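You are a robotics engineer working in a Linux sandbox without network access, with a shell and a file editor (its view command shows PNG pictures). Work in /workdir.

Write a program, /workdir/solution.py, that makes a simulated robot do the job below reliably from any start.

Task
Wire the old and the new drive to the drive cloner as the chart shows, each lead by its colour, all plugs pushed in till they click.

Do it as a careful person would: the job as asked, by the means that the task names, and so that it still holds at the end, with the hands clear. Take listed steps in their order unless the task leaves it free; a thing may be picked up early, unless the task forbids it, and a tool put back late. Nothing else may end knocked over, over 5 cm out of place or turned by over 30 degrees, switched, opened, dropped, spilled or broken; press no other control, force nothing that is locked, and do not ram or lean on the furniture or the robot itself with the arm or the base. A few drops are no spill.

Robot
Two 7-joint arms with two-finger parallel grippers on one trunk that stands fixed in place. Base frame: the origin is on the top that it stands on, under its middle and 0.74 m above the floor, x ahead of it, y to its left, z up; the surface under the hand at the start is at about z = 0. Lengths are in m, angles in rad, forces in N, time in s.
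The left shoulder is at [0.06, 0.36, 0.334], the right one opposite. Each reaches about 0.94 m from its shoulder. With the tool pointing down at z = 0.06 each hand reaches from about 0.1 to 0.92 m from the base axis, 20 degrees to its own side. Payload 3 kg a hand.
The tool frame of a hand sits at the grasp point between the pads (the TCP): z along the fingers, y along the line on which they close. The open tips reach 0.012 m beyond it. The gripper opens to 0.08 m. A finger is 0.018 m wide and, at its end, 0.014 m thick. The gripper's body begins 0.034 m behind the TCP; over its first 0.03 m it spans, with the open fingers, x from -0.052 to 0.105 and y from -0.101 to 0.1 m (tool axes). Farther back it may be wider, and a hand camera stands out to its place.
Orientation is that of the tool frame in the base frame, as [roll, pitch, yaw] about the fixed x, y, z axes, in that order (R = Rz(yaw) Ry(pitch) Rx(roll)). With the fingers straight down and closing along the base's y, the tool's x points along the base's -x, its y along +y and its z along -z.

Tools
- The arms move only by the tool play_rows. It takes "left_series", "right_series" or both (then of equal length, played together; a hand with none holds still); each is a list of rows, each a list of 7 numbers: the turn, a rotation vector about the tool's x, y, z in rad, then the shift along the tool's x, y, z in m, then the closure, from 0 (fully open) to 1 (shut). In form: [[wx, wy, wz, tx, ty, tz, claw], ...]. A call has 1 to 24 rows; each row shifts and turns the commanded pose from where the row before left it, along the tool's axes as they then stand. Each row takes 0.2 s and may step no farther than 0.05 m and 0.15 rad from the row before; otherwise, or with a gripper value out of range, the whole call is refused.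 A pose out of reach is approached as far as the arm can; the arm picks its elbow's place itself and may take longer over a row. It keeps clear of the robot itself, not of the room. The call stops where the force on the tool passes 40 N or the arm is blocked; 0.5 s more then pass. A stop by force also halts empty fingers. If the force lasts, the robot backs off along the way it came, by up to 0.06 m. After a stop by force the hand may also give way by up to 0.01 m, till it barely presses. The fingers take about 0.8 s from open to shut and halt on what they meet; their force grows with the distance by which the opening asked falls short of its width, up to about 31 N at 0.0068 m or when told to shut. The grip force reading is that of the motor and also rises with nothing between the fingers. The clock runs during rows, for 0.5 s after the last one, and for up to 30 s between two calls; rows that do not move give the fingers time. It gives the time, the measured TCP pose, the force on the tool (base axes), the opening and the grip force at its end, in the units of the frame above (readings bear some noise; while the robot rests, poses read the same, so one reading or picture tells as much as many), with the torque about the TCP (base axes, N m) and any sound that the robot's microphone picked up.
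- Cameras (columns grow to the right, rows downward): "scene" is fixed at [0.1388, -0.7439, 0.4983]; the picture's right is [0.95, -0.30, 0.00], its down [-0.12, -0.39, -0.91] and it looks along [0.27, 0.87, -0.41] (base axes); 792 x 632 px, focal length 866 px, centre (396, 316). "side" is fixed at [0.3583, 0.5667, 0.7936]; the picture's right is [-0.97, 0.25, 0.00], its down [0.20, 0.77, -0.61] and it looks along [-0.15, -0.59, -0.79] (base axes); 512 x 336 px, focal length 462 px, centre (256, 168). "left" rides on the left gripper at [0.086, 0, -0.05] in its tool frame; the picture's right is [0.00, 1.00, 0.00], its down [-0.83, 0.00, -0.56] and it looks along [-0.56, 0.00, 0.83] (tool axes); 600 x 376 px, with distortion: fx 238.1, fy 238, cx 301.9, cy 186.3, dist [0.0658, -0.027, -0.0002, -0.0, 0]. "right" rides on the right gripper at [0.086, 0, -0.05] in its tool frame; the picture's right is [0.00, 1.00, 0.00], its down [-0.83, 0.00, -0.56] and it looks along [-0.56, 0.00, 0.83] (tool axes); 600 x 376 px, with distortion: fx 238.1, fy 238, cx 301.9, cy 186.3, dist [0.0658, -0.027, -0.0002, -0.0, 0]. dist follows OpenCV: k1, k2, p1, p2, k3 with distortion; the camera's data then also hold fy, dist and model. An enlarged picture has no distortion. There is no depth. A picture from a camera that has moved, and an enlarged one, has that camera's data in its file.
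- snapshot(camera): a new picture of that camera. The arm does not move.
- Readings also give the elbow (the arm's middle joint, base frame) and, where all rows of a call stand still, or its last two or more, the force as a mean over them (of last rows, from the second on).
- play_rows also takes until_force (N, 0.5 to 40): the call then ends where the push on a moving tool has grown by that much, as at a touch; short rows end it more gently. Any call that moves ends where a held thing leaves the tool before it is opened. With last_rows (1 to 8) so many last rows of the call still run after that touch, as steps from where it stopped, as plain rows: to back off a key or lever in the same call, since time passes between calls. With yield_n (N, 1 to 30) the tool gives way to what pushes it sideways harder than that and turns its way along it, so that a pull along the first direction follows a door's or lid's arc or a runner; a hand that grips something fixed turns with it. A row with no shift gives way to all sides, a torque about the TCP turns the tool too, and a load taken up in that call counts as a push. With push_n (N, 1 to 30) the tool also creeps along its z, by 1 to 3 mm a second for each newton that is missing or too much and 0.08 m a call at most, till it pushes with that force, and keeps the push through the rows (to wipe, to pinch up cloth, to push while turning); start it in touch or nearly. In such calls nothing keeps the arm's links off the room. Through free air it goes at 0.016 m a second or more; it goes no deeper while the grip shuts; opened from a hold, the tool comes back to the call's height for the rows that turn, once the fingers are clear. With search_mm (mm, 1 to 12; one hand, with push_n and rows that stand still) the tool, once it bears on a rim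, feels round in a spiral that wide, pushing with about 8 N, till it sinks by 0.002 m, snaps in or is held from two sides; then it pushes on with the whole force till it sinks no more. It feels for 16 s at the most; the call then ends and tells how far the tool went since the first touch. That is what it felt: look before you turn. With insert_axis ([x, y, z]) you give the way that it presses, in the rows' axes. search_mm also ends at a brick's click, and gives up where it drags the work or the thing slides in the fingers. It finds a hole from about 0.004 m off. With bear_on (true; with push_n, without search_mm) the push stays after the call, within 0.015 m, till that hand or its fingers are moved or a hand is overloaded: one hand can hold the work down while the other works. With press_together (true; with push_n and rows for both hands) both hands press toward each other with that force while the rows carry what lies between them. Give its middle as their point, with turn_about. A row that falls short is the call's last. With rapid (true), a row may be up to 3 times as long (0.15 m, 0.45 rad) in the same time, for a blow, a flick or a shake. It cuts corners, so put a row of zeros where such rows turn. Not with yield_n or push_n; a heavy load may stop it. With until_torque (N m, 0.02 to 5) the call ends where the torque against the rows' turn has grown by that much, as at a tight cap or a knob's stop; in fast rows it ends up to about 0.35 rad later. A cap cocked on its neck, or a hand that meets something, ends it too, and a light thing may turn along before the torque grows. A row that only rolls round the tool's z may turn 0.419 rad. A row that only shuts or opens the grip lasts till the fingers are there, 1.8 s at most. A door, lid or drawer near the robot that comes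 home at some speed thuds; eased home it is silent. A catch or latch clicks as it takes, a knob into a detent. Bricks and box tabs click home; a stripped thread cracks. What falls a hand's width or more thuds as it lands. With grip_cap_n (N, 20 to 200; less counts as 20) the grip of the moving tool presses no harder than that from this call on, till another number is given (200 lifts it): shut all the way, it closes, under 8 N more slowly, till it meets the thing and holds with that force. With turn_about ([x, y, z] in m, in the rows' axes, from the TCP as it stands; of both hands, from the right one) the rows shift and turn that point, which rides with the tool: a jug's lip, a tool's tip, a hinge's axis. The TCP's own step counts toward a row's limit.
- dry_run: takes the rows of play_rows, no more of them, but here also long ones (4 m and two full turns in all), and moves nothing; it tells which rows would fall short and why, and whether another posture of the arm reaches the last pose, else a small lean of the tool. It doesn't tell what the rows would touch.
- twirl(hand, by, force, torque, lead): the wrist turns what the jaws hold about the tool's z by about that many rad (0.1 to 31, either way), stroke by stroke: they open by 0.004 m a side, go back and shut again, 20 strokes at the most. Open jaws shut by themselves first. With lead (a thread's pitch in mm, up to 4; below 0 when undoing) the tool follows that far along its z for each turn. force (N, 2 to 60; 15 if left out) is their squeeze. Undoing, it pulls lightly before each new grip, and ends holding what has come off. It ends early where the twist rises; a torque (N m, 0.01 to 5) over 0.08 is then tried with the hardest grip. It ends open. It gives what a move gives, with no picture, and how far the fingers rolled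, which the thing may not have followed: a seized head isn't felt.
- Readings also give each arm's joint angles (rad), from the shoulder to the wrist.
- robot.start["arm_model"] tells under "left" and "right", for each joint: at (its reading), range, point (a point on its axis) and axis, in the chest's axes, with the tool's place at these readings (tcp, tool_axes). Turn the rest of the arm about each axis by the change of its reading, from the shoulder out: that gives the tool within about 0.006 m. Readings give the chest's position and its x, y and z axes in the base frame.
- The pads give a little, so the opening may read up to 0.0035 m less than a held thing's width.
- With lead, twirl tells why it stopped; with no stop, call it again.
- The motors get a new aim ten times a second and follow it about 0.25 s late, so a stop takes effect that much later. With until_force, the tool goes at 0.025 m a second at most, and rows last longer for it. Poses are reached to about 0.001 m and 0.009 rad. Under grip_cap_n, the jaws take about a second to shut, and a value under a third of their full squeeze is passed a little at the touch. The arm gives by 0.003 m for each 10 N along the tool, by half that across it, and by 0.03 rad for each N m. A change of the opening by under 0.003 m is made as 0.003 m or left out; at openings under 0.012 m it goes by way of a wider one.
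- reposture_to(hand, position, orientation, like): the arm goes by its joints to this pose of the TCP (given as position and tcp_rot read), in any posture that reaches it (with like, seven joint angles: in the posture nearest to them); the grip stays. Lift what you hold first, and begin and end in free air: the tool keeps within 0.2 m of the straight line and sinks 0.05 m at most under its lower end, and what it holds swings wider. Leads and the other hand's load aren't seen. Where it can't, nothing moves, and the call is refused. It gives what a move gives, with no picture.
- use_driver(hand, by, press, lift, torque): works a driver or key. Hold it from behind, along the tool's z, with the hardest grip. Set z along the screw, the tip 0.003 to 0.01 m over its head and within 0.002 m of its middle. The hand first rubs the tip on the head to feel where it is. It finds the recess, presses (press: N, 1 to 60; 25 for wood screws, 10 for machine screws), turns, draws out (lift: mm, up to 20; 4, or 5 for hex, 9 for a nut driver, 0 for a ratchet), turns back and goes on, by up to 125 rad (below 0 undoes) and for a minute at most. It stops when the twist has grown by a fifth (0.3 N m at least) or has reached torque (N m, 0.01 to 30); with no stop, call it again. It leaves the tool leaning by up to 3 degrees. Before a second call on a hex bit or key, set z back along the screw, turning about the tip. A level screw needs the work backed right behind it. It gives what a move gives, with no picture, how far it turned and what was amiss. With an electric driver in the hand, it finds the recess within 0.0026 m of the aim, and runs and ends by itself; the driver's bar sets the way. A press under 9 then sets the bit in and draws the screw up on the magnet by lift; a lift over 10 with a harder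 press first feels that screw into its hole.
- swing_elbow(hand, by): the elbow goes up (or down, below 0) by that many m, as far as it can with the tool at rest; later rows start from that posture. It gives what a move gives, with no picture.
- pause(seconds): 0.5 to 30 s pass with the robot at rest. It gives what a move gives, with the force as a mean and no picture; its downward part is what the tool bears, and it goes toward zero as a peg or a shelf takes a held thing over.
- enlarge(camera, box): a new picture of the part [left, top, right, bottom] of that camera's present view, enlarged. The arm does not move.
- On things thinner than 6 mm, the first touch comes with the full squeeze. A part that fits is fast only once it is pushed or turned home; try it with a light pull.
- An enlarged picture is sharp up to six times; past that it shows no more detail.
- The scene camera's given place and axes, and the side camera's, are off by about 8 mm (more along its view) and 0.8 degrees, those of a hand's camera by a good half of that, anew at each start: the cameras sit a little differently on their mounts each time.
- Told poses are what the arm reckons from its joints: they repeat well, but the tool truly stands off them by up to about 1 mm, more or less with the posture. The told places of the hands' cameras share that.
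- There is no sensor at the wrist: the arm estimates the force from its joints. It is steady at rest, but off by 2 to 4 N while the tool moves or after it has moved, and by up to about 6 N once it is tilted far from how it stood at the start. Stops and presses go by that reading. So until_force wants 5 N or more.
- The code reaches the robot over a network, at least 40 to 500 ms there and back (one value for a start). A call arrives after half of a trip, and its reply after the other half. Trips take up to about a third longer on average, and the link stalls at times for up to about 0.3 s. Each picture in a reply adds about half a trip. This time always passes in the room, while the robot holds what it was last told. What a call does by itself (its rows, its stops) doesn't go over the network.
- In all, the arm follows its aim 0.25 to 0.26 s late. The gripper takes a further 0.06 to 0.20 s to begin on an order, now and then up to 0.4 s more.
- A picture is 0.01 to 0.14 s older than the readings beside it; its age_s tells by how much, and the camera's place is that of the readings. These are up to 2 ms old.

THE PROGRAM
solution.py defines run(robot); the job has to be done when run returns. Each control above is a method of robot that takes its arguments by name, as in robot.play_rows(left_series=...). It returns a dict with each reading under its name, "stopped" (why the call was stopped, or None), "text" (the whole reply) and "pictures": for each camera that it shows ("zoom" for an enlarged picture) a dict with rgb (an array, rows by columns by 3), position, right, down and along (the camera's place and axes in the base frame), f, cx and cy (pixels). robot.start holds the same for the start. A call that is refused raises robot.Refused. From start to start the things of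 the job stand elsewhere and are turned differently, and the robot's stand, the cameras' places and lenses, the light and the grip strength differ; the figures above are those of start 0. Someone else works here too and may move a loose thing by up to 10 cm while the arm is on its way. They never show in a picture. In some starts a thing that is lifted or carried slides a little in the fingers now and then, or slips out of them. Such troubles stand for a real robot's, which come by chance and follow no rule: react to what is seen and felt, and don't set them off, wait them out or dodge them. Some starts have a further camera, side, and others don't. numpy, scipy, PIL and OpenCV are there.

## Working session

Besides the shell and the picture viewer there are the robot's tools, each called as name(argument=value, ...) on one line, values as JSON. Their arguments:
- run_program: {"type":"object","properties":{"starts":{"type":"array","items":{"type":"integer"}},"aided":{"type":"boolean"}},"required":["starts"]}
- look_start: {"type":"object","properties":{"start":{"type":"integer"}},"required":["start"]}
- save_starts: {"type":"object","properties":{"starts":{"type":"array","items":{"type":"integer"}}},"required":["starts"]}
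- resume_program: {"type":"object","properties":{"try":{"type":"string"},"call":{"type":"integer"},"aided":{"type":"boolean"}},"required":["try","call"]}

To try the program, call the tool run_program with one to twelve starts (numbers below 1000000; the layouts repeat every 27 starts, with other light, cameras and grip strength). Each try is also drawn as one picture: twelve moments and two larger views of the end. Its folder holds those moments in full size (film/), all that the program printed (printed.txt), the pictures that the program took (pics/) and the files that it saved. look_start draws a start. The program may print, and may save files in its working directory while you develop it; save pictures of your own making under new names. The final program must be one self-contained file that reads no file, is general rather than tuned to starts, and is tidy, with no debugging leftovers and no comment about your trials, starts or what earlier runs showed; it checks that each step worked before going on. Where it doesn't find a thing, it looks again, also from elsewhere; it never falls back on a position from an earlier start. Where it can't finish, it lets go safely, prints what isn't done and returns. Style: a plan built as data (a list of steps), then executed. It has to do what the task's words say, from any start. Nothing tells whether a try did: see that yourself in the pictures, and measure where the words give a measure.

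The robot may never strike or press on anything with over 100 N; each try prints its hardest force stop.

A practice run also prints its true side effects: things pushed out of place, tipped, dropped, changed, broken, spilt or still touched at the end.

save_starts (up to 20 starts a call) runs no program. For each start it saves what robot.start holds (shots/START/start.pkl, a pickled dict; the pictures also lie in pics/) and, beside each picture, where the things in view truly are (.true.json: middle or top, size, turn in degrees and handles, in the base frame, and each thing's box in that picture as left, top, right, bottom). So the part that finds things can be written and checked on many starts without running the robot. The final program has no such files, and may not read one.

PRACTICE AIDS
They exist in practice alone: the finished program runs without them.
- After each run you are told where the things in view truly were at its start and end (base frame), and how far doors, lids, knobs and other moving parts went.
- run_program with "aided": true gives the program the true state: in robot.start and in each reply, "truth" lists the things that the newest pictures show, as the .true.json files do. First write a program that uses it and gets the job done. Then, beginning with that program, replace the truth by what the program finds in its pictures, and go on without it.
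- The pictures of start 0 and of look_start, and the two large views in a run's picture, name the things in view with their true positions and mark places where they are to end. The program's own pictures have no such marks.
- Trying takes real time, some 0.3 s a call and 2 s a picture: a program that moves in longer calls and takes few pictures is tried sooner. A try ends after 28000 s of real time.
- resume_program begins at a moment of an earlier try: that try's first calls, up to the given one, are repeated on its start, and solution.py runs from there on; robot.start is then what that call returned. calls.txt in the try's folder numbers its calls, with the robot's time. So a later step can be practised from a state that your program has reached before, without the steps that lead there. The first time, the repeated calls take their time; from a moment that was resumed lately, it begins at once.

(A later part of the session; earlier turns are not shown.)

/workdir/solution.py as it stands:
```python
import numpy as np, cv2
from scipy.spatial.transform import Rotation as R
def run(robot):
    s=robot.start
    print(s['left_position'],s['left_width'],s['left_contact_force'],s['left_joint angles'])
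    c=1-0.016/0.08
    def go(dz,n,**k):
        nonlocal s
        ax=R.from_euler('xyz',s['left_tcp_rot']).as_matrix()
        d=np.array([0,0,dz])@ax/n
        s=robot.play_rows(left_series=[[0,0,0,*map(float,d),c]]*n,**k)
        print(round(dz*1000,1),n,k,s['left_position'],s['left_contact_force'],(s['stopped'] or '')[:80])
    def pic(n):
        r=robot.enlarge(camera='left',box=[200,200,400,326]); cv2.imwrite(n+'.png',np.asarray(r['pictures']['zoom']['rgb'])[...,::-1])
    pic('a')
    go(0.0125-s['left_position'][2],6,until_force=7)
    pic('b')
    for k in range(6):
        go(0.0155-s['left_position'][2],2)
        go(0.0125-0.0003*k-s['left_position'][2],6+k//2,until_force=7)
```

resume_program(try="027_start27014", call=87)

```text
start 27014: the program ran to its end; ended at 149 s after 15 calls; force stops 0; side effects: none; picture: runs/028_start27014/film.png
truly, at the start (base frame, m): yellow power lead middle [0.166, -0.014, 0.003]; yellow plug middle [0.244, 0.053, 0.005], turned -75.0 degrees; yellow plug middle [0.267, -0.034, 0.005], turned -75.0 degrees; red data lead middle [0.196, 0.163, 0.003]; red plug middle [0.262, 0.242, 0.005], turned -66.0 degrees; red plug middle [0.299, 0.16, 0.005], turned -66.0 degrees; blue data lead middle [0.191, -0.193, 0.003]; blue plug middle [0.278, -0.137, 0.005], turned -83.0 degrees; blue plug middle [0.288, -0.226, 0.005], turned -83.0 degrees; green power lead middle [0.246, -0.064, 0.004]; green plug middle [0.338, -0.022, 0.005], turned -91.0 degrees; green plug middle [0.336, -0.112, 0.005], turned -91.0 degrees; wiring chart middle [0.598, -0.038, 0.133], turned -90.0 degrees; leaflet middle [0.444, -0.75, 0.133], turned -90.0 degrees
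truly, at the end (base frame, m): yellow power lead middle [0.166, -0.014, 0.003]; yellow plug middle [0.244, 0.053, 0.005], turned -75.0 degrees; yellow plug middle [0.267, -0.034, 0.005], turned -75.0 degrees; red data lead middle [0.196, 0.163, 0.003]; red plug middle [0.299, 0.16, 0.005], turned -66.0 degrees; blue data lead middle [0.19, -0.19, 0.003]; blue plug middle [0.274, -0.136, 0.005], turned -85.0 degrees; blue plug middle [0.289, -0.226, 0.005], turned -86.0 degrees; green power lead middle [0.246, -0.064, 0.004]; green plug middle [0.338, -0.022, 0.005], turned -91.0 degrees; green plug middle [0.336, -0.112, 0.005], turned -91.0 degrees; wiring chart middle [0.598, -0.038, 0.133], turned -90.0 degrees; thumb nut middle [0.185, -0.746, 0.102], turned -90.0 degrees; thumb nut middle [0.145, -0.706, 0.102], turned -90.0 degrees; fan guard middle [0.165, -0.726, 0.091], turned -90.0 degrees; new filter middle [0.165, -0.726, 0.083], turned -90.0 degrees
[0.3052, -0.1118, 0.016] 0.0156 [0.5, -0.3, 7.9] [1.052, 0.562, 0.033, 2.244, -0.051, 0.33, 1.145]
-3.5 6 {'until_force': 7} [0.3054, -0.1108, 0.0143] [-0.3, -0.6, 1.2] stopped in row 6 (left hand): the force on the tool changed by as much as was as
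1.2 2 {} [0.3046, -0.1112, 0.016] [-0.6, -0.4, 0.7] 
-3.5 6 {'until_force': 7} [0.3046, -0.1111, 0.013] [-0.4, -0.6, 1.1] 
2.5 2 {} [0.3046, -0.1111, 0.0153] [-0.5, -0.5, 0.9] 
-3.1 6 {'until_force': 7} [0.3045, -0.1112, 0.0128] [-0.2, -0.4, 1.6] 
2.7 2 {} [0.3046, -0.1113, 0.0149] [0.0, -0.5, 1.1] 
-3.0 7 {'until_force': 7} [0.3046, -0.111, 0.0125] [0.4, 0.1, 1.6] 
3.0 2 {} [0.3046, -0.1109, 0.015] [0.3, 0.1, 0.5] 
-3.4 7 {'until_force': 7} [0.3046, -0.1111, 0.0124] [0.7, 0.0, 3.3] 
3.1 2 {} [0.3045, -0.111, 0.0144] [0.6, 0.0, 0.6] 
-3.1 8 {'until_force': 7} [0.3048, -0.111, 0.0125] [-0.1, 0.8, 4.0] 
3.0 2 {} [0.3045, -0.1109, 0.0144] [0.8, 0.1, 0.8] 
-3.4 8 {'until_force': 7} [0.3045, -0.1109, 0.0125] [1.0, 0.0, 3.9]
```

```bash
cd /workdir && cat dev/build.sh && dev/build.sh clean && wc solution.py && cat src/p1_base.py
```

```text
#!/bin/bash
cd /workdir
if [ "$1" = clean ]; then cat src/p*.py > solution.py; else cat src/p*.py dev/wrap.py $1 > solution.py; fi
python -c "import ast;ast.parse(open('solution.py').read())" && wc -l solution.py
1460 solution.py
 1460  8329 73998 solution.py
"""Wire the old and the new drive to the drive cloner as the chart shows.

The hand cameras find the ports, read the chart and map the leads in 3-D. A plug that the
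fingers can't get at is first drawn into the open by its cord. Each plug is then gripped by its
sides, measured in the hand against its port, and pushed in till it clicks.
"""
from contextlib import suppress
from dataclasses import dataclass, field, replace
from itertools import permutations, product

import cv2
import numpy as np
from scipy import ndimage
from scipy.optimize import least_squares
from scipy.spatial import cKDTree
from scipy.spatial.transform import Rotation

COLOURS = ("red", "yellow", "green", "blue")
UP, LEVEL = np.array([0.0, 0.0, 1.0]), np.array([1.0, 1.0, 0.0])

# The robot (m).
SHOULDERS = {"left": np.array([0.06, 0.36, 0.334]), "right": np.array([0.06, -0.36, 0.334])}
FINGERS_DOWN = np.diag([-1.0, 1.0, -1.0])
CAMERA_PLACE = np.array([0.0867, 0.0, -0.05])
CAMERA_AXES = np.array([[0.0, 1.0, 0.0], [-0.827, 0.0, -0.562], [-0.562, 0.0, 0.827]])
FULL_OPENING = 0.08
TIP = 0.0125
FINGER_HALF_WIDTH = 0.009
FINGER_THICKNESS = 0.0145
HAND_UNDERSIDE = np.array([[x, side * y, -0.034] for side in (-1, 1)
                           for x, y in ((-0.052, 0.03), (-0.021, 0.101), (0.03, 0.101), (0.105, 0.03))])
TRAVEL_Z, HOVER_Z, CARRY_Z, GUARDED_Z = 0.2, 0.095, 0.064, 0.048
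CLEAR_OF_OWN_SHOULDER, CLEAR_OF_OTHER_ARM, CLEAR_OF_TRUNK = 0.34, 0.22, 0.175

# The parts (m). A plug's frame sits in its body: x points to the tongue, y across, z up.
PLUG_LENGTH, PLUG_HEIGHT, PLUG_ROUNDING = 0.026, 0.010, 0.0012
PLUG_WIDTHS = {"data": 0.017, "power": 0.025}
TONGUE_LENGTH = 0.008
RELIEF = np.array([0.007, 0.007, 0.006])
TAIL_OFFSET = PLUG_LENGTH / 2 + RELIEF[0]
CORD_RADIUS, CORD_LENGTH = 0.002, 0.28
RIM_WIDTHS, RIM_HEIGHT = {"data": 0.013, "power": 0.02104}, 0.00587
PORT_COUNT, DEVICE_HEIGHT, ROW_HALF_LENGTH = 8, 0.077, 0.285


class Setback(Exception):
    """A step did not work out; looking again and another try may mend it."""


# ---------------------------------------------------------------- geometry

def unit(v):
    return v / np.linalg.norm(v, axis=-1, keepdims=True)


def turn(rotvec):
    return Rotation.from_rotvec(rotvec).as_matrix()


def heading(yaw):
    return np.array([np.cos(yaw), np.sin(yaw), 0.0])


def yaw_of(direction):
    return np.arctan2(direction[..., 1], direction[..., 0])


def wrapped(angle, period=2 * np.pi):
    return (angle + period / 2) % period - period / 2


def at_height(point, z):
    return np.array([point[0], point[1], z])


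@dataclass
class Pose:
    place: np.ndarray
    axes: np.ndarray

    def to_base(self, points):
        return np.asarray(points) @ self.axes.T + self.place

    def to_local(self, points):
        return (np.asarray(points) - self.place) @ self.axes

    def __matmul__(self, other):
        return Pose(self.to_base(other.place), self.axes @ other.axes)

    def inverse(self):
        return Pose(-self.place @ self.axes, self.axes.T)

    def shifted(self, shift):
        return Pose(self.place + shift, self.axes)

    def lifted_to(self, z):
        return Pose(at_height(self.place, z), self.axes)

    def turned(self, yaw):
        return Pose(self.place, turn(yaw * UP) @ self.axes)

    def nudged(self, change):
        """This pose after a shift and a turn (six numbers) in its own axes."""
        return self @ Pose(change[:3], turn(change[3:6]))

    def turn_to(self, other):
        return Rotation.from_matrix(self.axes.T @ other.axes).as_rotvec()

    @property
    def yaw(self):
        return yaw_of(self.axes[:, 0])

    @property
    def facing(self):
        """For a tool: the heading in which its camera looks."""
        return yaw_of(-self.axes[:, 0])

    @property
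    def pitch(self):
        return np.arcsin(self.axes[2, 0])


def level_pose(place, yaw):
    return Pose(np.asarray(place, float), turn(yaw * UP))


def tool_pose(place, yaw, lean=0.0):
    """Fingers down, closing across the heading `yaw`, their tips swung forward by `lean`."""
    return Pose(np.asarray(place, float), turn(yaw * UP) @ turn([0.0, -lean, 0.0]) @ FINGERS_DOWN)


def tool_pose_for_camera(place, yaw, lean):
    pose = tool_pose(place, yaw, lean)
    return pose.shifted(-pose.axes @ CAMERA_PLACE)


def box_corners(half):
    return np.array(list(product((-1, 1), repeat=3))) * half


# ---------------------------------------------------------------- pictures

def sample(image, pixels):
    """Bilinear values of a one-channel image at (column, row) places; 0 outside it."""
    return ndimage.map_coordinates(image, [pixels[..., 1], pixels[..., 0]], order=1, cval=0.0)


def largest_patch(mask):
    labels, _ = ndimage.label(mask)
    return mask & (labels == np.bincount(labels[mask], minlength=1).argmax())


@dataclass
class Calibration:
    """How a camera truly sits on its hand (a shift and a turn), and its white balance."""
    mount: np.ndarray = field(default_factory=lambda: np.zeros(6))
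    gains: np.ndarray = field(default_factory=lambda: np.ones(3))


class View:
    """An undistorted picture, corrected by its camera's calibration."""

    def __init__(self, picture, calibration):
        self.rgb = (np.asarray(picture["rgb"]) * calibration.gains).astype(np.float32)
        self.focal = picture["f"]
        self.centre = np.array([picture["cx"], picture["cy"]]) - 0.5
        axes = np.array([picture["right"], picture["down"], picture["along"]], float).T
        self.told = Pose(np.array(picture["position"], float), Rotation.from_matrix(axes).as_matrix())
        self.camera = self.told.nudged(calibration.mount)
        self._tints = {}

    def project(self, points, mount=None):
        local = (self.camera if mount is None else self.told.nudged(mount)).to_local(points)
        return self.centre + self.focal * local[..., :2] / np.maximum(local[..., 2:], 1e-3)

    def rays(self, pixels):
        slopes = (np.asarray(pixels, float) - self.centre) / self.focal
        return np.concatenate([slopes, np.ones_like(slopes[..., :1])], axis=-1) @ self.camera.axes.T

    def shows(self, pixels, margin=2):
        height, width = self.rgb.shape[:2]
        return np.all((pixels >= margin) & (pixels < np.array([width, height]) - 1 - margin), axis=-1)

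    def above_fingers(self, pixels):
        return pixels[..., 1] < self.centre[1] + 0.26 * self.focal

    def pixels_per_metre(self, point):
        return self.focal / self.camera.to_local(point)[2]

    def grey(self, blur=0.7):
        return cv2.GaussianBlur(self.rgb.mean(axis=2), (0, 0), blur)

    def tint(self, colour):
        """How purely each pixel has a lead's colour: about 1 on that lead, about 0 elsewhere."""
        if colour not in self._tints:
            smooth = cv2.GaussianBlur(self.rgb, (0, 0), 0.6)
            red, green, blue = np.moveaxis(smooth / (smooth.max(axis=2, keepdims=True) + 25), 2, 0)
            excess, neutral, pure = {
                "red": (red - green - np.abs(green - blue), 0.05, 0.5),
                "yellow": (np.minimum(red, green) - blue - np.maximum(green - red, 0), 0.05, 0.52),
                "green": (green - np.maximum(red, blue), 0.04, 0.34),
                "blue": (blue - np.maximum(red, green), 0.08, 0.42),
            }[colour]
            self._tints[colour] = np.clip((excess - neutral) / (pure - neutral), 0, 1)
        return self._tints[colour]

    def other_tints(self, colour=None):
        return np.max([self.tint(other) for other in COLOURS if other != colour], axis=0)


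def strongest(response, offsets):
    """Per row of `response`: the offset of its peak, between samples, and the peak's height."""
    rows = np.arange(len(response))
    best = np.clip(response.argmax(axis=1), 1, len(offsets) - 2)
    before, peak, after = (response[rows, best + k] for k in (-1, 0, 1))
    fraction = np.clip(0.5 * (before - after) / np.minimum(before - 2 * peak + after, -1e-6), -1, 1)
    return offsets[best] + fraction * (offsets[1] - offsets[0]), peak


def search_across(image, pixels, normals, reach, taps):
    """Slide a filter, given as (offset, weight) taps, along each normal to its best match."""
    offsets = np.arange(-reach, reach + 0.25, 0.5)
    response = sum(weight * sample(image, pixels[:, None] + (offsets + tap)[:, None] * normals[:, None])
                   for tap, weight in taps)
    offset, strength = strongest(response, offsets)
    return pixels + offset[:, None] * normals, strength


def normals_in(view, points, along, outward):
    """Unit normals in the picture of 3-D edges, pointing to their `outward` side."""
    pixels = view.project(points)
    normals = unit(view.project(points + 1e-3 * along) - pixels)[:, ::-1] * [1, -1]
    side = np.sum((view.project(points + 1e-3 * outward) - pixels) * normals, axis=1)
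    return pixels, normals * np.where(side < 0, -1, 1)[:, None]


@dataclass
class Sighting:
    """Points of a model, and where in a view the edges through them were found."""
    view: View
    points: np.ndarray
    found: np.ndarray
    normals: np.ndarray

    def misses(self, points, mount=None):
        return np.sum((self.view.project(points, mount) - self.found) * self.normals, axis=1)


def solve(misses, start, spread, prior=0.0):
    """Robust least squares for parameters that lie within about `spread` of `prior`."""
    def residuals(x):
        miss = misses(x * spread)
        return np.concatenate([miss / (1 + miss ** 2 / 4) ** 0.25, x - prior / spread])
    return least_squares(residuals, start / spread, method="lm", max_nfev=40 * len(start)).x * spread


# ---------------------------------------------------------------- arms

class Arm:
    """One arm with its gripper and its camera."""

    def __init__(self, robot, side):
        self.robot, self.side = robot, side
        self.outward = np.sign(SHOULDERS[side][1])
        self.readings = robot.start
        self.lens = robot.start["pictures"][side]
        self.claw = 0.0
        self.calibration = Calibration()
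        self.ports = []
        self.heard = ""

    @property
    def pose(self):
        angles = self.readings[self.side + "_tcp_rot"]
        return Pose(np.array(self.readings[self.side + "_position"], float),
                    Rotation.from_euler("xyz", angles).as_matrix())

    @property
    def opening(self):
        return self.readings[self.side + "_width"]

    def wrist(self, pose):
        """From the shoulder to the wrist, with the tool at a pose."""
        return pose.to_base([0.0, 0.0, -0.21]) - SHOULDERS[self.side]

    def twist(self, pose):
        """About the angle of the last joint, with the tool at a pose."""
        return wrapped(self.outward * (pose.facing - yaw_of(self.wrist(pose))) + 0.6) - 0.6

    def strain(self, pose):
        """About how far (m) a pose lies outside the range in which this arm moves with ease."""
        wrist, across = self.wrist(pose), SHOULDERS[self.side] * [0, -2, 0]
        distance = np.linalg.norm(wrist, axis=-1)
        to_shoulder, to_other_arm, to_trunk = np.linalg.norm([wrist, wrist - across, pose.place] * LEVEL, axis=-1)
        return np.max([0.31 - distance, distance - 0.76, 0.1 * (np.abs(self.twist(pose) + 0.5) - 2.4),
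                       0.1 * (CLEAR_OF_OWN_SHOULDER - to_shoulder), CLEAR_OF_OTHER_ARM - to_other_arm,
                       CLEAR_OF_TRUNK - to_trunk], axis=0).clip(min=0)

    def note(self, readings):
        """Keep a move's readings and sounds; tell why it stopped, if it did."""
        self.readings = readings
        self.heard += str(readings.get("heard") or "")
        return readings["stopped"]

    def play(self, steps, **options):
        """Play turn-and-shift steps with the present closure; tell why they stopped, if they did."""
        rows = [[*map(float, step), self.claw] for step in steps]
        for first in range(0, len(rows), 24):
            if self.note(self.robot.play_rows(**{self.side + "_series": rows[first:first + 24]}, **options)):
                break
        return self.readings["stopped"]

    def glide(self, *waypoints, stride=0.045, **options):
        """Go in straight lines through the waypoints; tell why the arm stopped, if it did."""
        steps, here = [], self.pose
        for goal in waypoints:
            rotation, shift = here.turn_to(goal), goal.place - here.place
            count = int(max(np.linalg.norm(shift) / stride, np.linalg.norm(rotation) / min(0.14, 6 * stride))) + 1
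            if steps:
                steps.append(np.zeros(6))
            steps += [np.r_[rotation, shift @ here.axes @ turn(rotation * k / count)] / count for k in range(count)]
            here = goal
        return self.play(steps, **options)

    def move(self, *waypoints, within=0.004, **options):
        """Glide through free air, and make sure of the arrival."""
        goal = waypoints[-1]
        for route in (waypoints, [goal], [goal]):
            stopped = self.glide(*route, **options)
            if stopped:
                raise Setback(f"the {self.side} arm {stopped}")
            miss = np.linalg.norm(self.pose.place - goal.place)
            if miss < within and np.linalg.norm(self.pose.turn_to(goal)) < 0.02:
                return
        if miss > max(within, 0.003) or np.linalg.norm(self.pose.turn_to(goal)) > 0.04:
            raise Setback(f"the {self.side} arm does not reach {goal.place.round(3)}")

    def carry(self, *waypoints, within=0.004):
        """Move with a lead in the hand: slowly, and no farther than till it tugs."""
        self.move(*waypoints, within=within, stride=0.015, until_force=12)

    def lower_to(self, goal):
        """Go down gently, no farther than to a touch; tell by how much the hand stays above the goal."""
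        for above, stride in ((0.003, 0.005), (0.0, 0.0006), (0.0, 0.0006)):
            stage = goal.shifted(above * UP)
            if self.pose.place[2] > stage.place[2] + 0.0004 and self.glide(stage, stride=stride, until_force=7):
                break
        return self.pose.place[2] - goal.place[2]

    def rise(self, height=TRAVEL_Z):
        """Go up till the hand clears all things, and out from the shoulder if the arm is cramped."""
        if self.pose.place[2] < HOVER_Z - 0.01:
            self.glide(self.pose.lifted_to(HOVER_Z), stride=0.02)
        for farther in (0.0, 0.03, 0.06):
            if self.pose.place[2] < height - 0.015:
                wrist = self.wrist(self.pose) * LEVEL
                lacking = CLEAR_OF_OWN_SHOULDER + farther - np.linalg.norm(wrist)
                if lacking > 0.005:
                    self.glide(self.pose.shifted(lacking * unit(wrist)), stride=0.02)
                self.glide(self.pose.lifted_to(height))
        if self.pose.place[2] < TRAVEL_Z - 0.03:
            raise Setback(f"the {self.side} hand does not get clear of the bench")

    def travel(self, goal, within=0.004):
        """Go to a pose by way of a height that clears all things, and arrive with the elbow up."""
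        self.rise()
        above = goal.lifted_to(max(goal.place[2], TRAVEL_Z))
        like = [-self.outward * yaw_of(self.wrist(above)), 0.2, 0.0, 2.2, 0.0, 0.8, self.twist(above)]
        try:
            if self.note(self.robot.reposture_to(
                    hand=self.side, position=above.place.tolist(), like=list(map(float, like)),
                    orientation=Rotation.from_matrix(above.axes).as_euler("xyz").tolist())):
                raise Setback(f"the {self.side} arm {self.readings['stopped']}")
        except self.robot.Refused:
            self.move(above, within=0.02)
        if np.linalg.norm(self.pose.place - goal.place) > within:
            self.move(goal, within=within)

    def aim_fingers(self, opening):
        """Ask for an opening, which the fingers take up during the next rows."""
        self.claw = float(np.clip(1 - opening / FULL_OPENING, 0, 1))

    def set_fingers(self, opening):
        self.aim_fingers(opening)
        if self.play([np.zeros(6)]):
            self.play([np.zeros(6)])

    def look(self, points=None):
        """A picture of the camera's whole field, or enlarged to frame the given points."""
        size = np.array(self.lens["rgb"].shape[1::-1], float)
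        middle, half = size / 2, size / 2
        if points is not None:
            camera = (self.pose @ Pose(CAMERA_PLACE, CAMERA_AXES.T)).nudged(self.calibration.mount)
            local = camera.to_local(points)
            slopes = np.clip(local[:, :2] / np.maximum(local[:, 2:], 1e-3), -1.3, 1.3)
            radius2 = np.minimum(np.sum(slopes ** 2, axis=1, keepdims=True), 1.8)
            k1, k2 = self.lens.get("dist", (0, 0))[:2]
            pixels = self.lens["f"] * slopes * (1 + k1 * radius2 + k2 * radius2 ** 2)
            pixels += [self.lens["cx"], self.lens["cy"]]
            half = size / 2 * np.clip(np.max(np.ptp(pixels, axis=0) / size), 1 / 6, 1)
            middle = np.clip((pixels.min(axis=0) + pixels.max(axis=0)) / 2, half, size - half)
        box = [int(round(edge)) for edge in (*(middle - half), *(middle + half))]
        return View(self.robot.enlarge(camera=self.side, box=box)["pictures"]["zoom"], self.calibration)
```

```bash
cd /workdir && cat src/p2_ports.py
```

```text
# ---------------------------------------------------------------- devices, ports and chart

@dataclass
class Port:
    """A port; its frame sits on the device's face, with x pointing in and y to the left."""
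    kind: str
    pose: Pose


def find_row(view):
    """The frame at the middle of the foot of the devices' dark front faces, or None."""
    xs, ys = np.arange(0.2, 0.62, 0.002), np.arange(-0.5, 0.5, 0.002)
    ground = np.stack([*np.meshgrid(xs, ys, indexing="ij"), np.zeros((len(xs), len(ys)))], axis=-1)
    pixels = view.project(ground)
    seen = view.shows(pixels) & view.above_fingers(pixels)
    grey = sample(view.grey(), pixels)
    on_lead = sample(view.other_tints(), pixels) > 0.6
    dark = seen & ~on_lead & (grey < 0.56 * np.median(grey[seen & (ground[..., 0] < 0.4)]))
    dark = ndimage.binary_opening(dark, np.ones((5, 12)))
    dark &= largest_patch(ndimage.binary_dilation(dark, np.ones((3, 21))))
    foot = np.c_[xs[dark.argmax(axis=0)], ys][dark.any(axis=0)]
    if len(foot) < 100:
        return None

    def on_line(yaw):
        depth = foot @ heading(yaw)[:2]
        close = np.abs(depth[:, None] - depth) < 0.004
        return foot[close[close.sum(axis=1).argmax()]]

    line = max(map(on_line, np.radians(np.arange(-35, 35.1, 1))), key=len)
    slope, intercept = np.polyfit(line[:, 1], line[:, 0], 1)
    middle = (line[0, 1] + line[-1, 1]) / 2
    return level_pose([intercept + slope * middle, middle, 0.0], -np.arctan(slope))


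def pad_edges(opening):
    """Tool-frame edges between the dark pads and the light fingers: points, directions, light side."""
    points, along, outward = [], [], []
    for side, t in product((-1, 1), np.linspace(0, 1, 10)):
        points += [[0.00875, side * (opening / 2 + 0.00946), -0.004 + 0.011 * t],
                   [0.007 - 0.014 * t, side * (opening / 2 + 0.00803), -0.00594]]
        along += [[0, 0, 1], [1, 0, 0]]
        outward += [[0, side, 0]] * 2
    return np.array(points), np.array(along, float), np.array(outward, float)


def sight_pads(view, tool, opening):
    """Find the pads' edges, whose places are known, in a picture of the open fingers."""
    points, along, outward = pad_edges(opening)
    points, along, outward = tool.to_base(points), along @ tool.axes.T, outward @ tool.axes.T
    _, normals = normals_in(view, points, along, outward)
    shifts = np.array(list(product(np.arange(-0.015, 0.0151, 0.001), repeat=3)))
    pixels = view.project(points + shifts[:, None])
    grey, gap = view.grey(1.5), 0.0012 * view.pixels_per_metre(tool.place)
    contrast = np.log(sample(grey, pixels + gap * normals) + 10) - np.log(sample(grey, pixels - gap * normals) + 10)
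    fit = np.sum(np.minimum(contrast, 0.9) * view.shows(pixels, gap + 1), axis=1)
    mount = np.r_[-shifts[fit > fit.max() - 0.3].mean(axis=0) @ view.told.axes, np.zeros(3)]
    for reach in (2 * gap, gap):
        found, strength = search_across(view.grey(), view.project(points, mount), normals, reach, [(1, 1), (-1, -1)])
        sighting = Sighting(view, points, found, normals)
        mount = solve(lambda x: sighting.misses(points, x) / 0.4, mount, np.full(6, 0.01))
    if np.mean((np.abs(sighting.misses(points, mount)) < 1.2) & (strength > 8)) < 0.75:
        raise Setback("the finger pads are not made out")
    return sighting


def white_balance(pads):
    """Channel gains that make the light fingers beside the pads a neutral grey."""
    beside = (pads.found + 5 * pads.normals).round().astype(int)
    columns, rows = beside[pads.view.shows(beside)].T
    colours = pads.view.rgb[rows, columns]
    return np.clip(np.median(colours[:, 1:2] / np.maximum(colours, 1), axis=0), 0.85, 1.15)


def rim_edges(kind):
    """Points on the middle of a port's light rim, in the port's frame, with direction and outside."""
    half_width, half_height = RIM_WIDTHS[kind] / 2, RIM_HEIGHT / 2
    points, along, outward = [], [], []
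    for side in (-1, 1):
        for t in np.linspace(-0.8, 0.8, 7):
            points.append([0, t * half_width, side * half_height])
            along.append([0, 1, 0])
            outward.append([0, 0, side])
        for t in np.linspace(-0.5, 0.5, 4):
            points.append([0, side * half_width, t * half_height])
            along.append([0, 0, 1])
            outward.append([0, side, 0])
    return np.array(points), np.array(along, float), np.array(outward, float)


def sight_rim(view, port):
    """Fit a rim that shows about where `port` says: the edges found, and the port as seen."""
    points, along, outward = rim_edges(port.kind)
    pose, scale = port.pose, view.pixels_per_metre(port.pose.place)
    side, grey = max(1.5, 0.0008 * scale), view.grey(max(0.6, 0.0002 * scale))
    for reach in (0.0012, 0.0007):
        base = pose.to_base(points)
        pixels, normals = normals_in(view, base, along @ pose.axes.T, outward @ pose.axes.T)
        found, strength = search_across(grey, pixels, normals, max(1.5, reach * scale),
                                        [(0, 2), (side, -1), (-side, -1)])
        sighting = Sighting(view, points, found, normals)
        pose = pose.shifted(solve(lambda x: sighting.misses(base + x) / 0.3, np.zeros(3), np.full(3, 0.004)))
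    good = (np.abs(sighting.misses(pose.to_base(points))) < max(0.7, 0.0002 * scale)) & (strength > 5)
    return Sighting(view, points[good], found[good], normals[good]), Port(port.kind, pose)


def find_rims(view, face, span):
    """Sightings of the ports on the plane of `face`, within (sideways, lowest, highest) of its origin."""
    cell = 0.0004
    ys, zs = np.arange(-span[0], span[0], cell), np.arange(span[1], span[2], cell)
    plane = np.stack([np.zeros((len(zs), len(ys))), *np.meshgrid(ys, zs)], axis=-1)
    pixels = view.project(face.to_base(plane))
    flat = np.log(sample(view.grey(0.5), pixels) + 20).astype(np.float32)
    candidates = []
    for kind, width in RIM_WIDTHS.items():
        reach = np.round((np.array([width, RIM_HEIGHT]) / 2 + 0.002) / cell).astype(int)
        dy, dz = np.meshgrid(*(np.arange(-n, n + 1) * cell for n in reach))
        off_rim = np.maximum(np.abs(dy) - width / 2, np.abs(dz) - RIM_HEIGHT / 2)
        pattern = np.exp(-0.5 * (off_rim / 0.0005) ** 2).astype(np.float32)
        match = np.pad(cv2.matchTemplate(flat, pattern, cv2.TM_CCOEFF_NORMED), [(n, n) for n in reach[::-1]])
        match *= ndimage.minimum_filter(view.shows(pixels), pattern.shape)
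        for i, j in np.argwhere((match > 0.47) & (match == ndimage.maximum_filter(match, 15))):
            sighting, port = sight_rim(view, Port(kind, Pose(face.to_base(plane[i, j]), face.axes)))
            share = len(sighting.points) / len(rim_edges(kind)[0])
            if share > 0.88:
                candidates.append((share + match[i, j], sighting, port))
    rims = []
    for _, sighting, port in sorted(candidates, key=lambda candidate: -candidate[0]):
        if all(abs(other.pose.to_local(port.pose.place)[1]) > 0.02 for _, other in rims):
            rims.append((sighting, port))
    return rims


def adjust_ports(row, pads, views):
    """The ports from left to right and the camera's mount error, fitted to all views together."""
    ports, sightings = [], []
    for view in views:
        for sighting, port in find_rims(view, row, (0.34, 0.008, 0.062)):
            same = [k for k, other in enumerate(ports) if other.kind == port.kind
                    and np.linalg.norm(other.pose.place - port.pose.place) < 0.016]
            sightings.append((same[0] if same else len(ports), sighting))
            ports += [] if same else [port]
    if len(ports) != PORT_COUNT:
        raise Setback(f"{len(ports)} ports are seen instead of {PORT_COUNT}")
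    places = np.array([port.pose.place for port in ports])

    def misses(x):
        moved, wobble = places + x[6:30].reshape(-1, 3), x[30:].reshape(-1, 3)
        rims = [s.misses(s.points @ row.axes.T + moved[k] + wobble[views.index(s.view)], x[:6]) for k, s in sightings]
        return np.concatenate([pads.misses(pads.points, x[:6]) / 0.5, np.concatenate(rims) / 0.3])

    spread = np.r_[[0.005] * 3, [0.008] * 3, [0.02] * 24, [0.0003] * 3 * len(views)]
    x = solve(misses, np.zeros(len(spread)), spread)
    places = places + x[6:30].reshape(-1, 3)
    order = np.argsort(-row.to_local(places)[:, 1])
    yaw = -np.arctan(np.polyfit(places[:, 1], places[:, 0], 1)[0])
    return [Port(ports[k].kind, level_pose(places[k], yaw)) for k in order], x[:6]


def chart_lines(view, row):
    """Per colour, the pixels of the largest patch that lies beyond the devices."""
    lines = {}
    for colour in COLOURS:
        marked = view.tint(colour) > 0.35
        rays = view.rays(np.argwhere(marked)[:, ::-1])
        drop = (view.camera.place[2] - DEVICE_HEIGHT) / np.maximum(-rays[:, 2:], 0.05)
        spots = row.to_local(view.camera.place + rays * drop)
        marked[marked] = (spots[:, 0] > 0.11) & (np.abs(spots[:, 1]) < 0.3)
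        if not marked.any():
            raise Setback(f"the chart's {colour} line is not seen")
        lines[colour] = np.argwhere(marked & largest_patch(ndimage.binary_dilation(marked, iterations=3)))[:, ::-1]
    return lines


def read_chart(lines):
    """The colour of the line that ends at each of the chart's ports, from left to right."""
    ends = []
    for colour, pixels in lines.items():
        left = pixels[:, 0] >= (pixels[:, 0].min() + pixels[:, 0].max()) / 2
        ends += [(leg[leg[:, 1].argmax(), 0], colour) for leg in (pixels[left], pixels[~left]) if len(leg)]
    return [colour for _, colour in sorted(ends, reverse=True)]
```

```bash
cd /workdir && cat src/p3_leads.py
```

```text
# ---------------------------------------------------------------- plugs and cords

CLOSE_REACHES = (0.004, 0.002, 0.001, 0.0005)


@dataclass
class Plug:
    colour: str
    kind: str
    pose: Pose
    match: float = 0.0

    @property
    def half(self):
        return np.array([PLUG_LENGTH, PLUG_WIDTHS[self.kind], PLUG_HEIGHT]) / 2

    @property
    def tail(self):
        """Where the cord leaves the plug."""
        return self.pose.to_base([-TAIL_OFFSET, 0.0, 0.0])

    def frame(self, margin):
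        """The corners of a box round the whole plug."""
        return self.pose.to_base(box_corners(self.half + [TONGUE_LENGTH, 0, 0] + margin))

    def at(self, pose):
        return Plug(self.colour, self.kind, pose, self.match)


def lines_cross_box(eye, points, centre, half):
    with np.errstate(divide="ignore", invalid="ignore"):
        bounds = (centre - eye + np.array([-half, half])[:, None]) / (points - eye)
    return bounds.min(axis=0).max(axis=1) < bounds.max(axis=0).min(axis=1)


def outline(plug, eye):
    """Plug-frame points on the outline of body and relief from `eye`, with direction and outside."""
    ahead, rear = np.eye(3)[0], PLUG_LENGTH / 2
    boxes = [(np.zeros(3), plug.half, PLUG_ROUNDING),
             (-(rear + RELIEF[0] / 2) * ahead, RELIEF / 2, 0.0),
             (-(rear + RELIEF[0] + 0.01) * ahead, np.array([0.01, CORD_RADIUS, CORD_RADIUS]), 0.0),
             ((rear + TONGUE_LENGTH / 2) * ahead, np.array([TONGUE_LENGTH / 2, plug.half[1] - 0.0025, 0.0023]), 0.0)]
    edges = []
    for index, (centre, half, rounding) in enumerate(boxes[:2]):
        for along, first, second in product(np.eye(3), (-1, 1), (-1, 1)):
            faces = first * np.roll(along, 1), second * np.roll(along, 2)
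            if sum((eye - centre) @ face > half @ np.abs(face) for face in faces) != 1:
                continue
            reach = (half - rounding) @ along
            steps = np.linspace(-0.85, 0.85, int(reach / 0.001) + 1)[:, None]
            points = centre + sum(faces) * (half - rounding) + steps * reach * along
            outward = unit(np.cross(along, points - eye))
            outward *= np.sign(outward @ sum(faces))[:, None]
            points = points + rounding * outward
            free = ~np.any([lines_cross_box(eye, points, box[0], box[1] + 0.0004)
                            for k, box in enumerate(boxes) if k != index], axis=0)
            edges.append(np.stack([points, np.tile(along, (len(points), 1)), outward])[:, free])
    return np.concatenate(edges, axis=1)


def fit_plug(views, plug, spread, reaches=(0.004, 0.002, 0.001)):
    """The plug moved so that its outline fits the views, with the share of the outline that does."""
    change, fitting = np.zeros(6), []
    for reach in reaches:
        pose, sightings, count = plug.pose.nudged(change), [], 0
        for view in views:
            scale = view.pixels_per_metre(pose.place)
            points, along, outward = outline(plug, pose.to_local(view.camera.place))
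            pixels, normals = normals_in(view, pose.to_base(points), along @ pose.axes.T, outward @ pose.axes.T)
            gap = max(1.2, 0.0002 * scale)
            found, strength = search_across(view.tint(plug.colour), pixels, normals, max(2.0, reach * scale),
                                            [(-gap, 1), (gap, -1)])
            visible = view.shows(pixels, 4) & (sample(view.other_tints(plug.colour), pixels - gap * normals) < 0.5)
            good = visible & view.shows(found, 4) & (strength > 0.25)
            sightings.append((Sighting(view, points[good], found[good], normals[good]), max(0.4, 0.00015 * scale)))
            count += max(visible.sum(), 0.6 * len(points)) if visible.any() else 0

        def misses(x):
            moved = plug.pose.nudged(x)
            return np.concatenate([s.misses(moved.to_base(s.points)) / noise for s, noise in sightings])

        change = solve(misses, change, spread)
        fitting = np.abs(misses(change)) < 2.5
    return Plug(plug.colour, plug.kind, plug.pose.nudged(change), np.sum(fitting) / max(count, 1))


def point_cloud(views, colour):
    """Places on one lead: each of its pixels is given the height at which the other views agree."""
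    heights, clouds = np.arange(-0.008, 0.066, 0.002), []
    support = [np.maximum(view.tint(colour), 0.5 * view.other_tints(colour)) + 0.02 for view in views]
    for view in views:
        pixels = np.argwhere(view.tint(colour) > 0.45)[:, ::-1]
        rays = view.rays(pixels)
        usable = view.above_fingers(pixels) & (rays[:, 2] < -0.3)
        pixels, rays = pixels[usable], rays[usable]
        places = view.camera.place + rays[:, None] * ((heights - view.camera.place[2]) / rays[:, 2:])[..., None]
        agreement, witnesses = np.ones(places.shape[:2]), np.zeros(places.shape[:2])
        for other, image in zip(views, support):
            if other is not view:
                there = other.project(places)
                seen = other.shows(there) & other.above_fingers(there)
                agreement *= np.where(seen, sample(image, there), 0.55)
                witnesses += seen
        agreement = agreement ** (1 / (len(views) - 1)) * (witnesses > 0) * (1 - 2 * np.abs(heights))
        volume = np.zeros((*view.rgb.shape[:2], len(heights)), np.float32)
        volume[pixels[:, 1], pixels[:, 0]] = agreement
        pooled = cv2.GaussianBlur(volume, (0, 0), 2.5)[pixels[:, 1], pixels[:, 0]]
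        weights = np.maximum(pooled - 0.85 * pooled.max(axis=1, keepdims=True), 0) + 1e-12
        weights *= np.abs(heights - heights[pooled.argmax(axis=1), None]) < 0.015
        weights /= weights.sum(axis=1, keepdims=True)
        clouds.append(np.sum(places * weights[..., None], axis=1)[np.sum(agreement * weights, axis=1) > 0.36])
    return np.concatenate(clouds)


def spot_plugs(cloud, others, colour, kind):
    """Rough guesses at a lead's plugs, from the shape that its cloud has from above; best first."""
    cell, reach = 0.0015, 24
    corner = cloud[:, :2].min(axis=0) - reach * cell
    edges = [np.arange(low, high + reach * cell, cell) for low, high in zip(corner, cloud[:, :2].max(axis=0))]
    own, covered = (cv2.morphologyEx((np.histogramdd(points[:, :2], edges)[0] > 0).astype(np.float32),
                                     cv2.MORPH_CLOSE, np.ones((3, 3))) for points in (cloud, others))
    top = own - (1 - own) * (1 - covered)
    offsets = np.stack(np.meshgrid(*[np.arange(-reach, reach + 1) * cell] * 2, indexing="ij"), axis=-1)
    yaws, scores = np.radians(np.arange(-180, 180, 10)), []
    for yaw in yaws:
        x, y = offsets @ heading(yaw)[:2], np.abs(offsets @ heading(yaw + np.pi / 2)[:2])
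        outside = np.maximum(np.abs(x) - PLUG_LENGTH / 2, y - PLUG_WIDTHS[kind] / 2)
        tail = (x < -PLUG_LENGTH / 2 - 0.002) & (x > -PLUG_LENGTH / 2 - 0.016)
        parts = [(outside < -0.0005, 0.5), (tail & (y < 0.003), 0.2),
                 ((outside > 0.002) & (outside < 0.006) & ~(tail & (y < 0.007)), -0.3)]
        scores.append(cv2.filter2D(top, -1, sum(weight * part / part.sum() for part, weight in parts)))
    best, guesses = np.max(scores, axis=0), []
    while best.max() > 0.25 and len(guesses) < 4:
        i, j = np.unravel_index(best.argmax(), best.shape)
        place = corner + (np.array([i, j]) + 0.5) * cell
        near = cloud[np.argsort(np.linalg.norm(cloud[:, :2] - place, axis=1))[:150]]
        z = max(np.median(near[:, 2]), PLUG_HEIGHT / 2)
        guesses.append(Plug(colour, kind, level_pose([*place, z], yaws[np.argmax([s[i, j] for s in scores])])))
        best[max(i - 10, 0):i + 11, max(j - 10, 0):j + 11] = 0
    return guesses


def trace_cord(plug, cloud, length=0.16, step=0.005):
    """Points along a plug's cord, a step apart, from where it leaves the plug."""
    trace, direction, gaps = [plug.tail], -plug.pose.axes[:, 0], 0
    while len(trace) * step < length and gaps < 4:
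        offsets = (cloud - trace[-1] - 1.4 * step * direction) * [1, 1, 0.5]
        near = cloud[np.linalg.norm(offsets, axis=1) < 0.0055]
        gaps = 0 if len(near) > 8 else gaps + 1
        if not gaps:
            direction = unit(0.3 * direction + 0.7 * unit(near.mean(axis=0) - trace[-1]))
        trace.append(trace[-1] + step * direction)
    return np.array(trace[:len(trace) - gaps])


class Scene:
    """The leads as a set of views shows them: a cloud of points and up to two plugs for each."""

    def __init__(self, views, row, kinds):
        self.views, self.kinds, self.clouds, self._plugs = views, kinds, {}, {}
        for colour in COLOURS:
            cloud = point_cloud(views, colour)
            ahead, aside = row.to_local(cloud)[:, 0], np.abs(row.to_local(cloud)[:, 1])
            farthest = np.where(aside > ROW_HALF_LENGTH, 0.12, 0.0)
            self.clouds[colour] = cloud[(ahead < farthest) & (ahead > -0.45) & (aside < 0.5)]

    def points(self, without=None):
        return np.concatenate([cloud for colour, cloud in self.clouds.items() if colour != without])

    def plugs(self, colour, least_match=0.5):
        """The lead's plugs, the best fitting one first."""
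        if colour not in self._plugs:
            cloud, found = self.clouds[colour], []
            spread = np.array([0.005, 0.005, 0.004, 0.25, 0.2, 0.3])
            for guess in spot_plugs(cloud, self.points(colour), colour, self.kinds[colour]) if len(cloud) else []:
                plug = fit_plug(self.views, guess, spread)
                plug.pose = plug.pose.lifted_to(max(plug.pose.place[2], PLUG_HEIGHT / 2))
                if all(np.linalg.norm(plug.pose.place - p.pose.place) > 0.009 or plug.match > p.match for p in found):
                    found = [plug, *(p for p in found if np.linalg.norm(plug.pose.place - p.pose.place) > 0.009)]
            self._plugs[colour] = sorted(found, key=lambda plug: -plug.match)[:2]
        return [plug for plug in self._plugs[colour] if plug.match > least_match]
```

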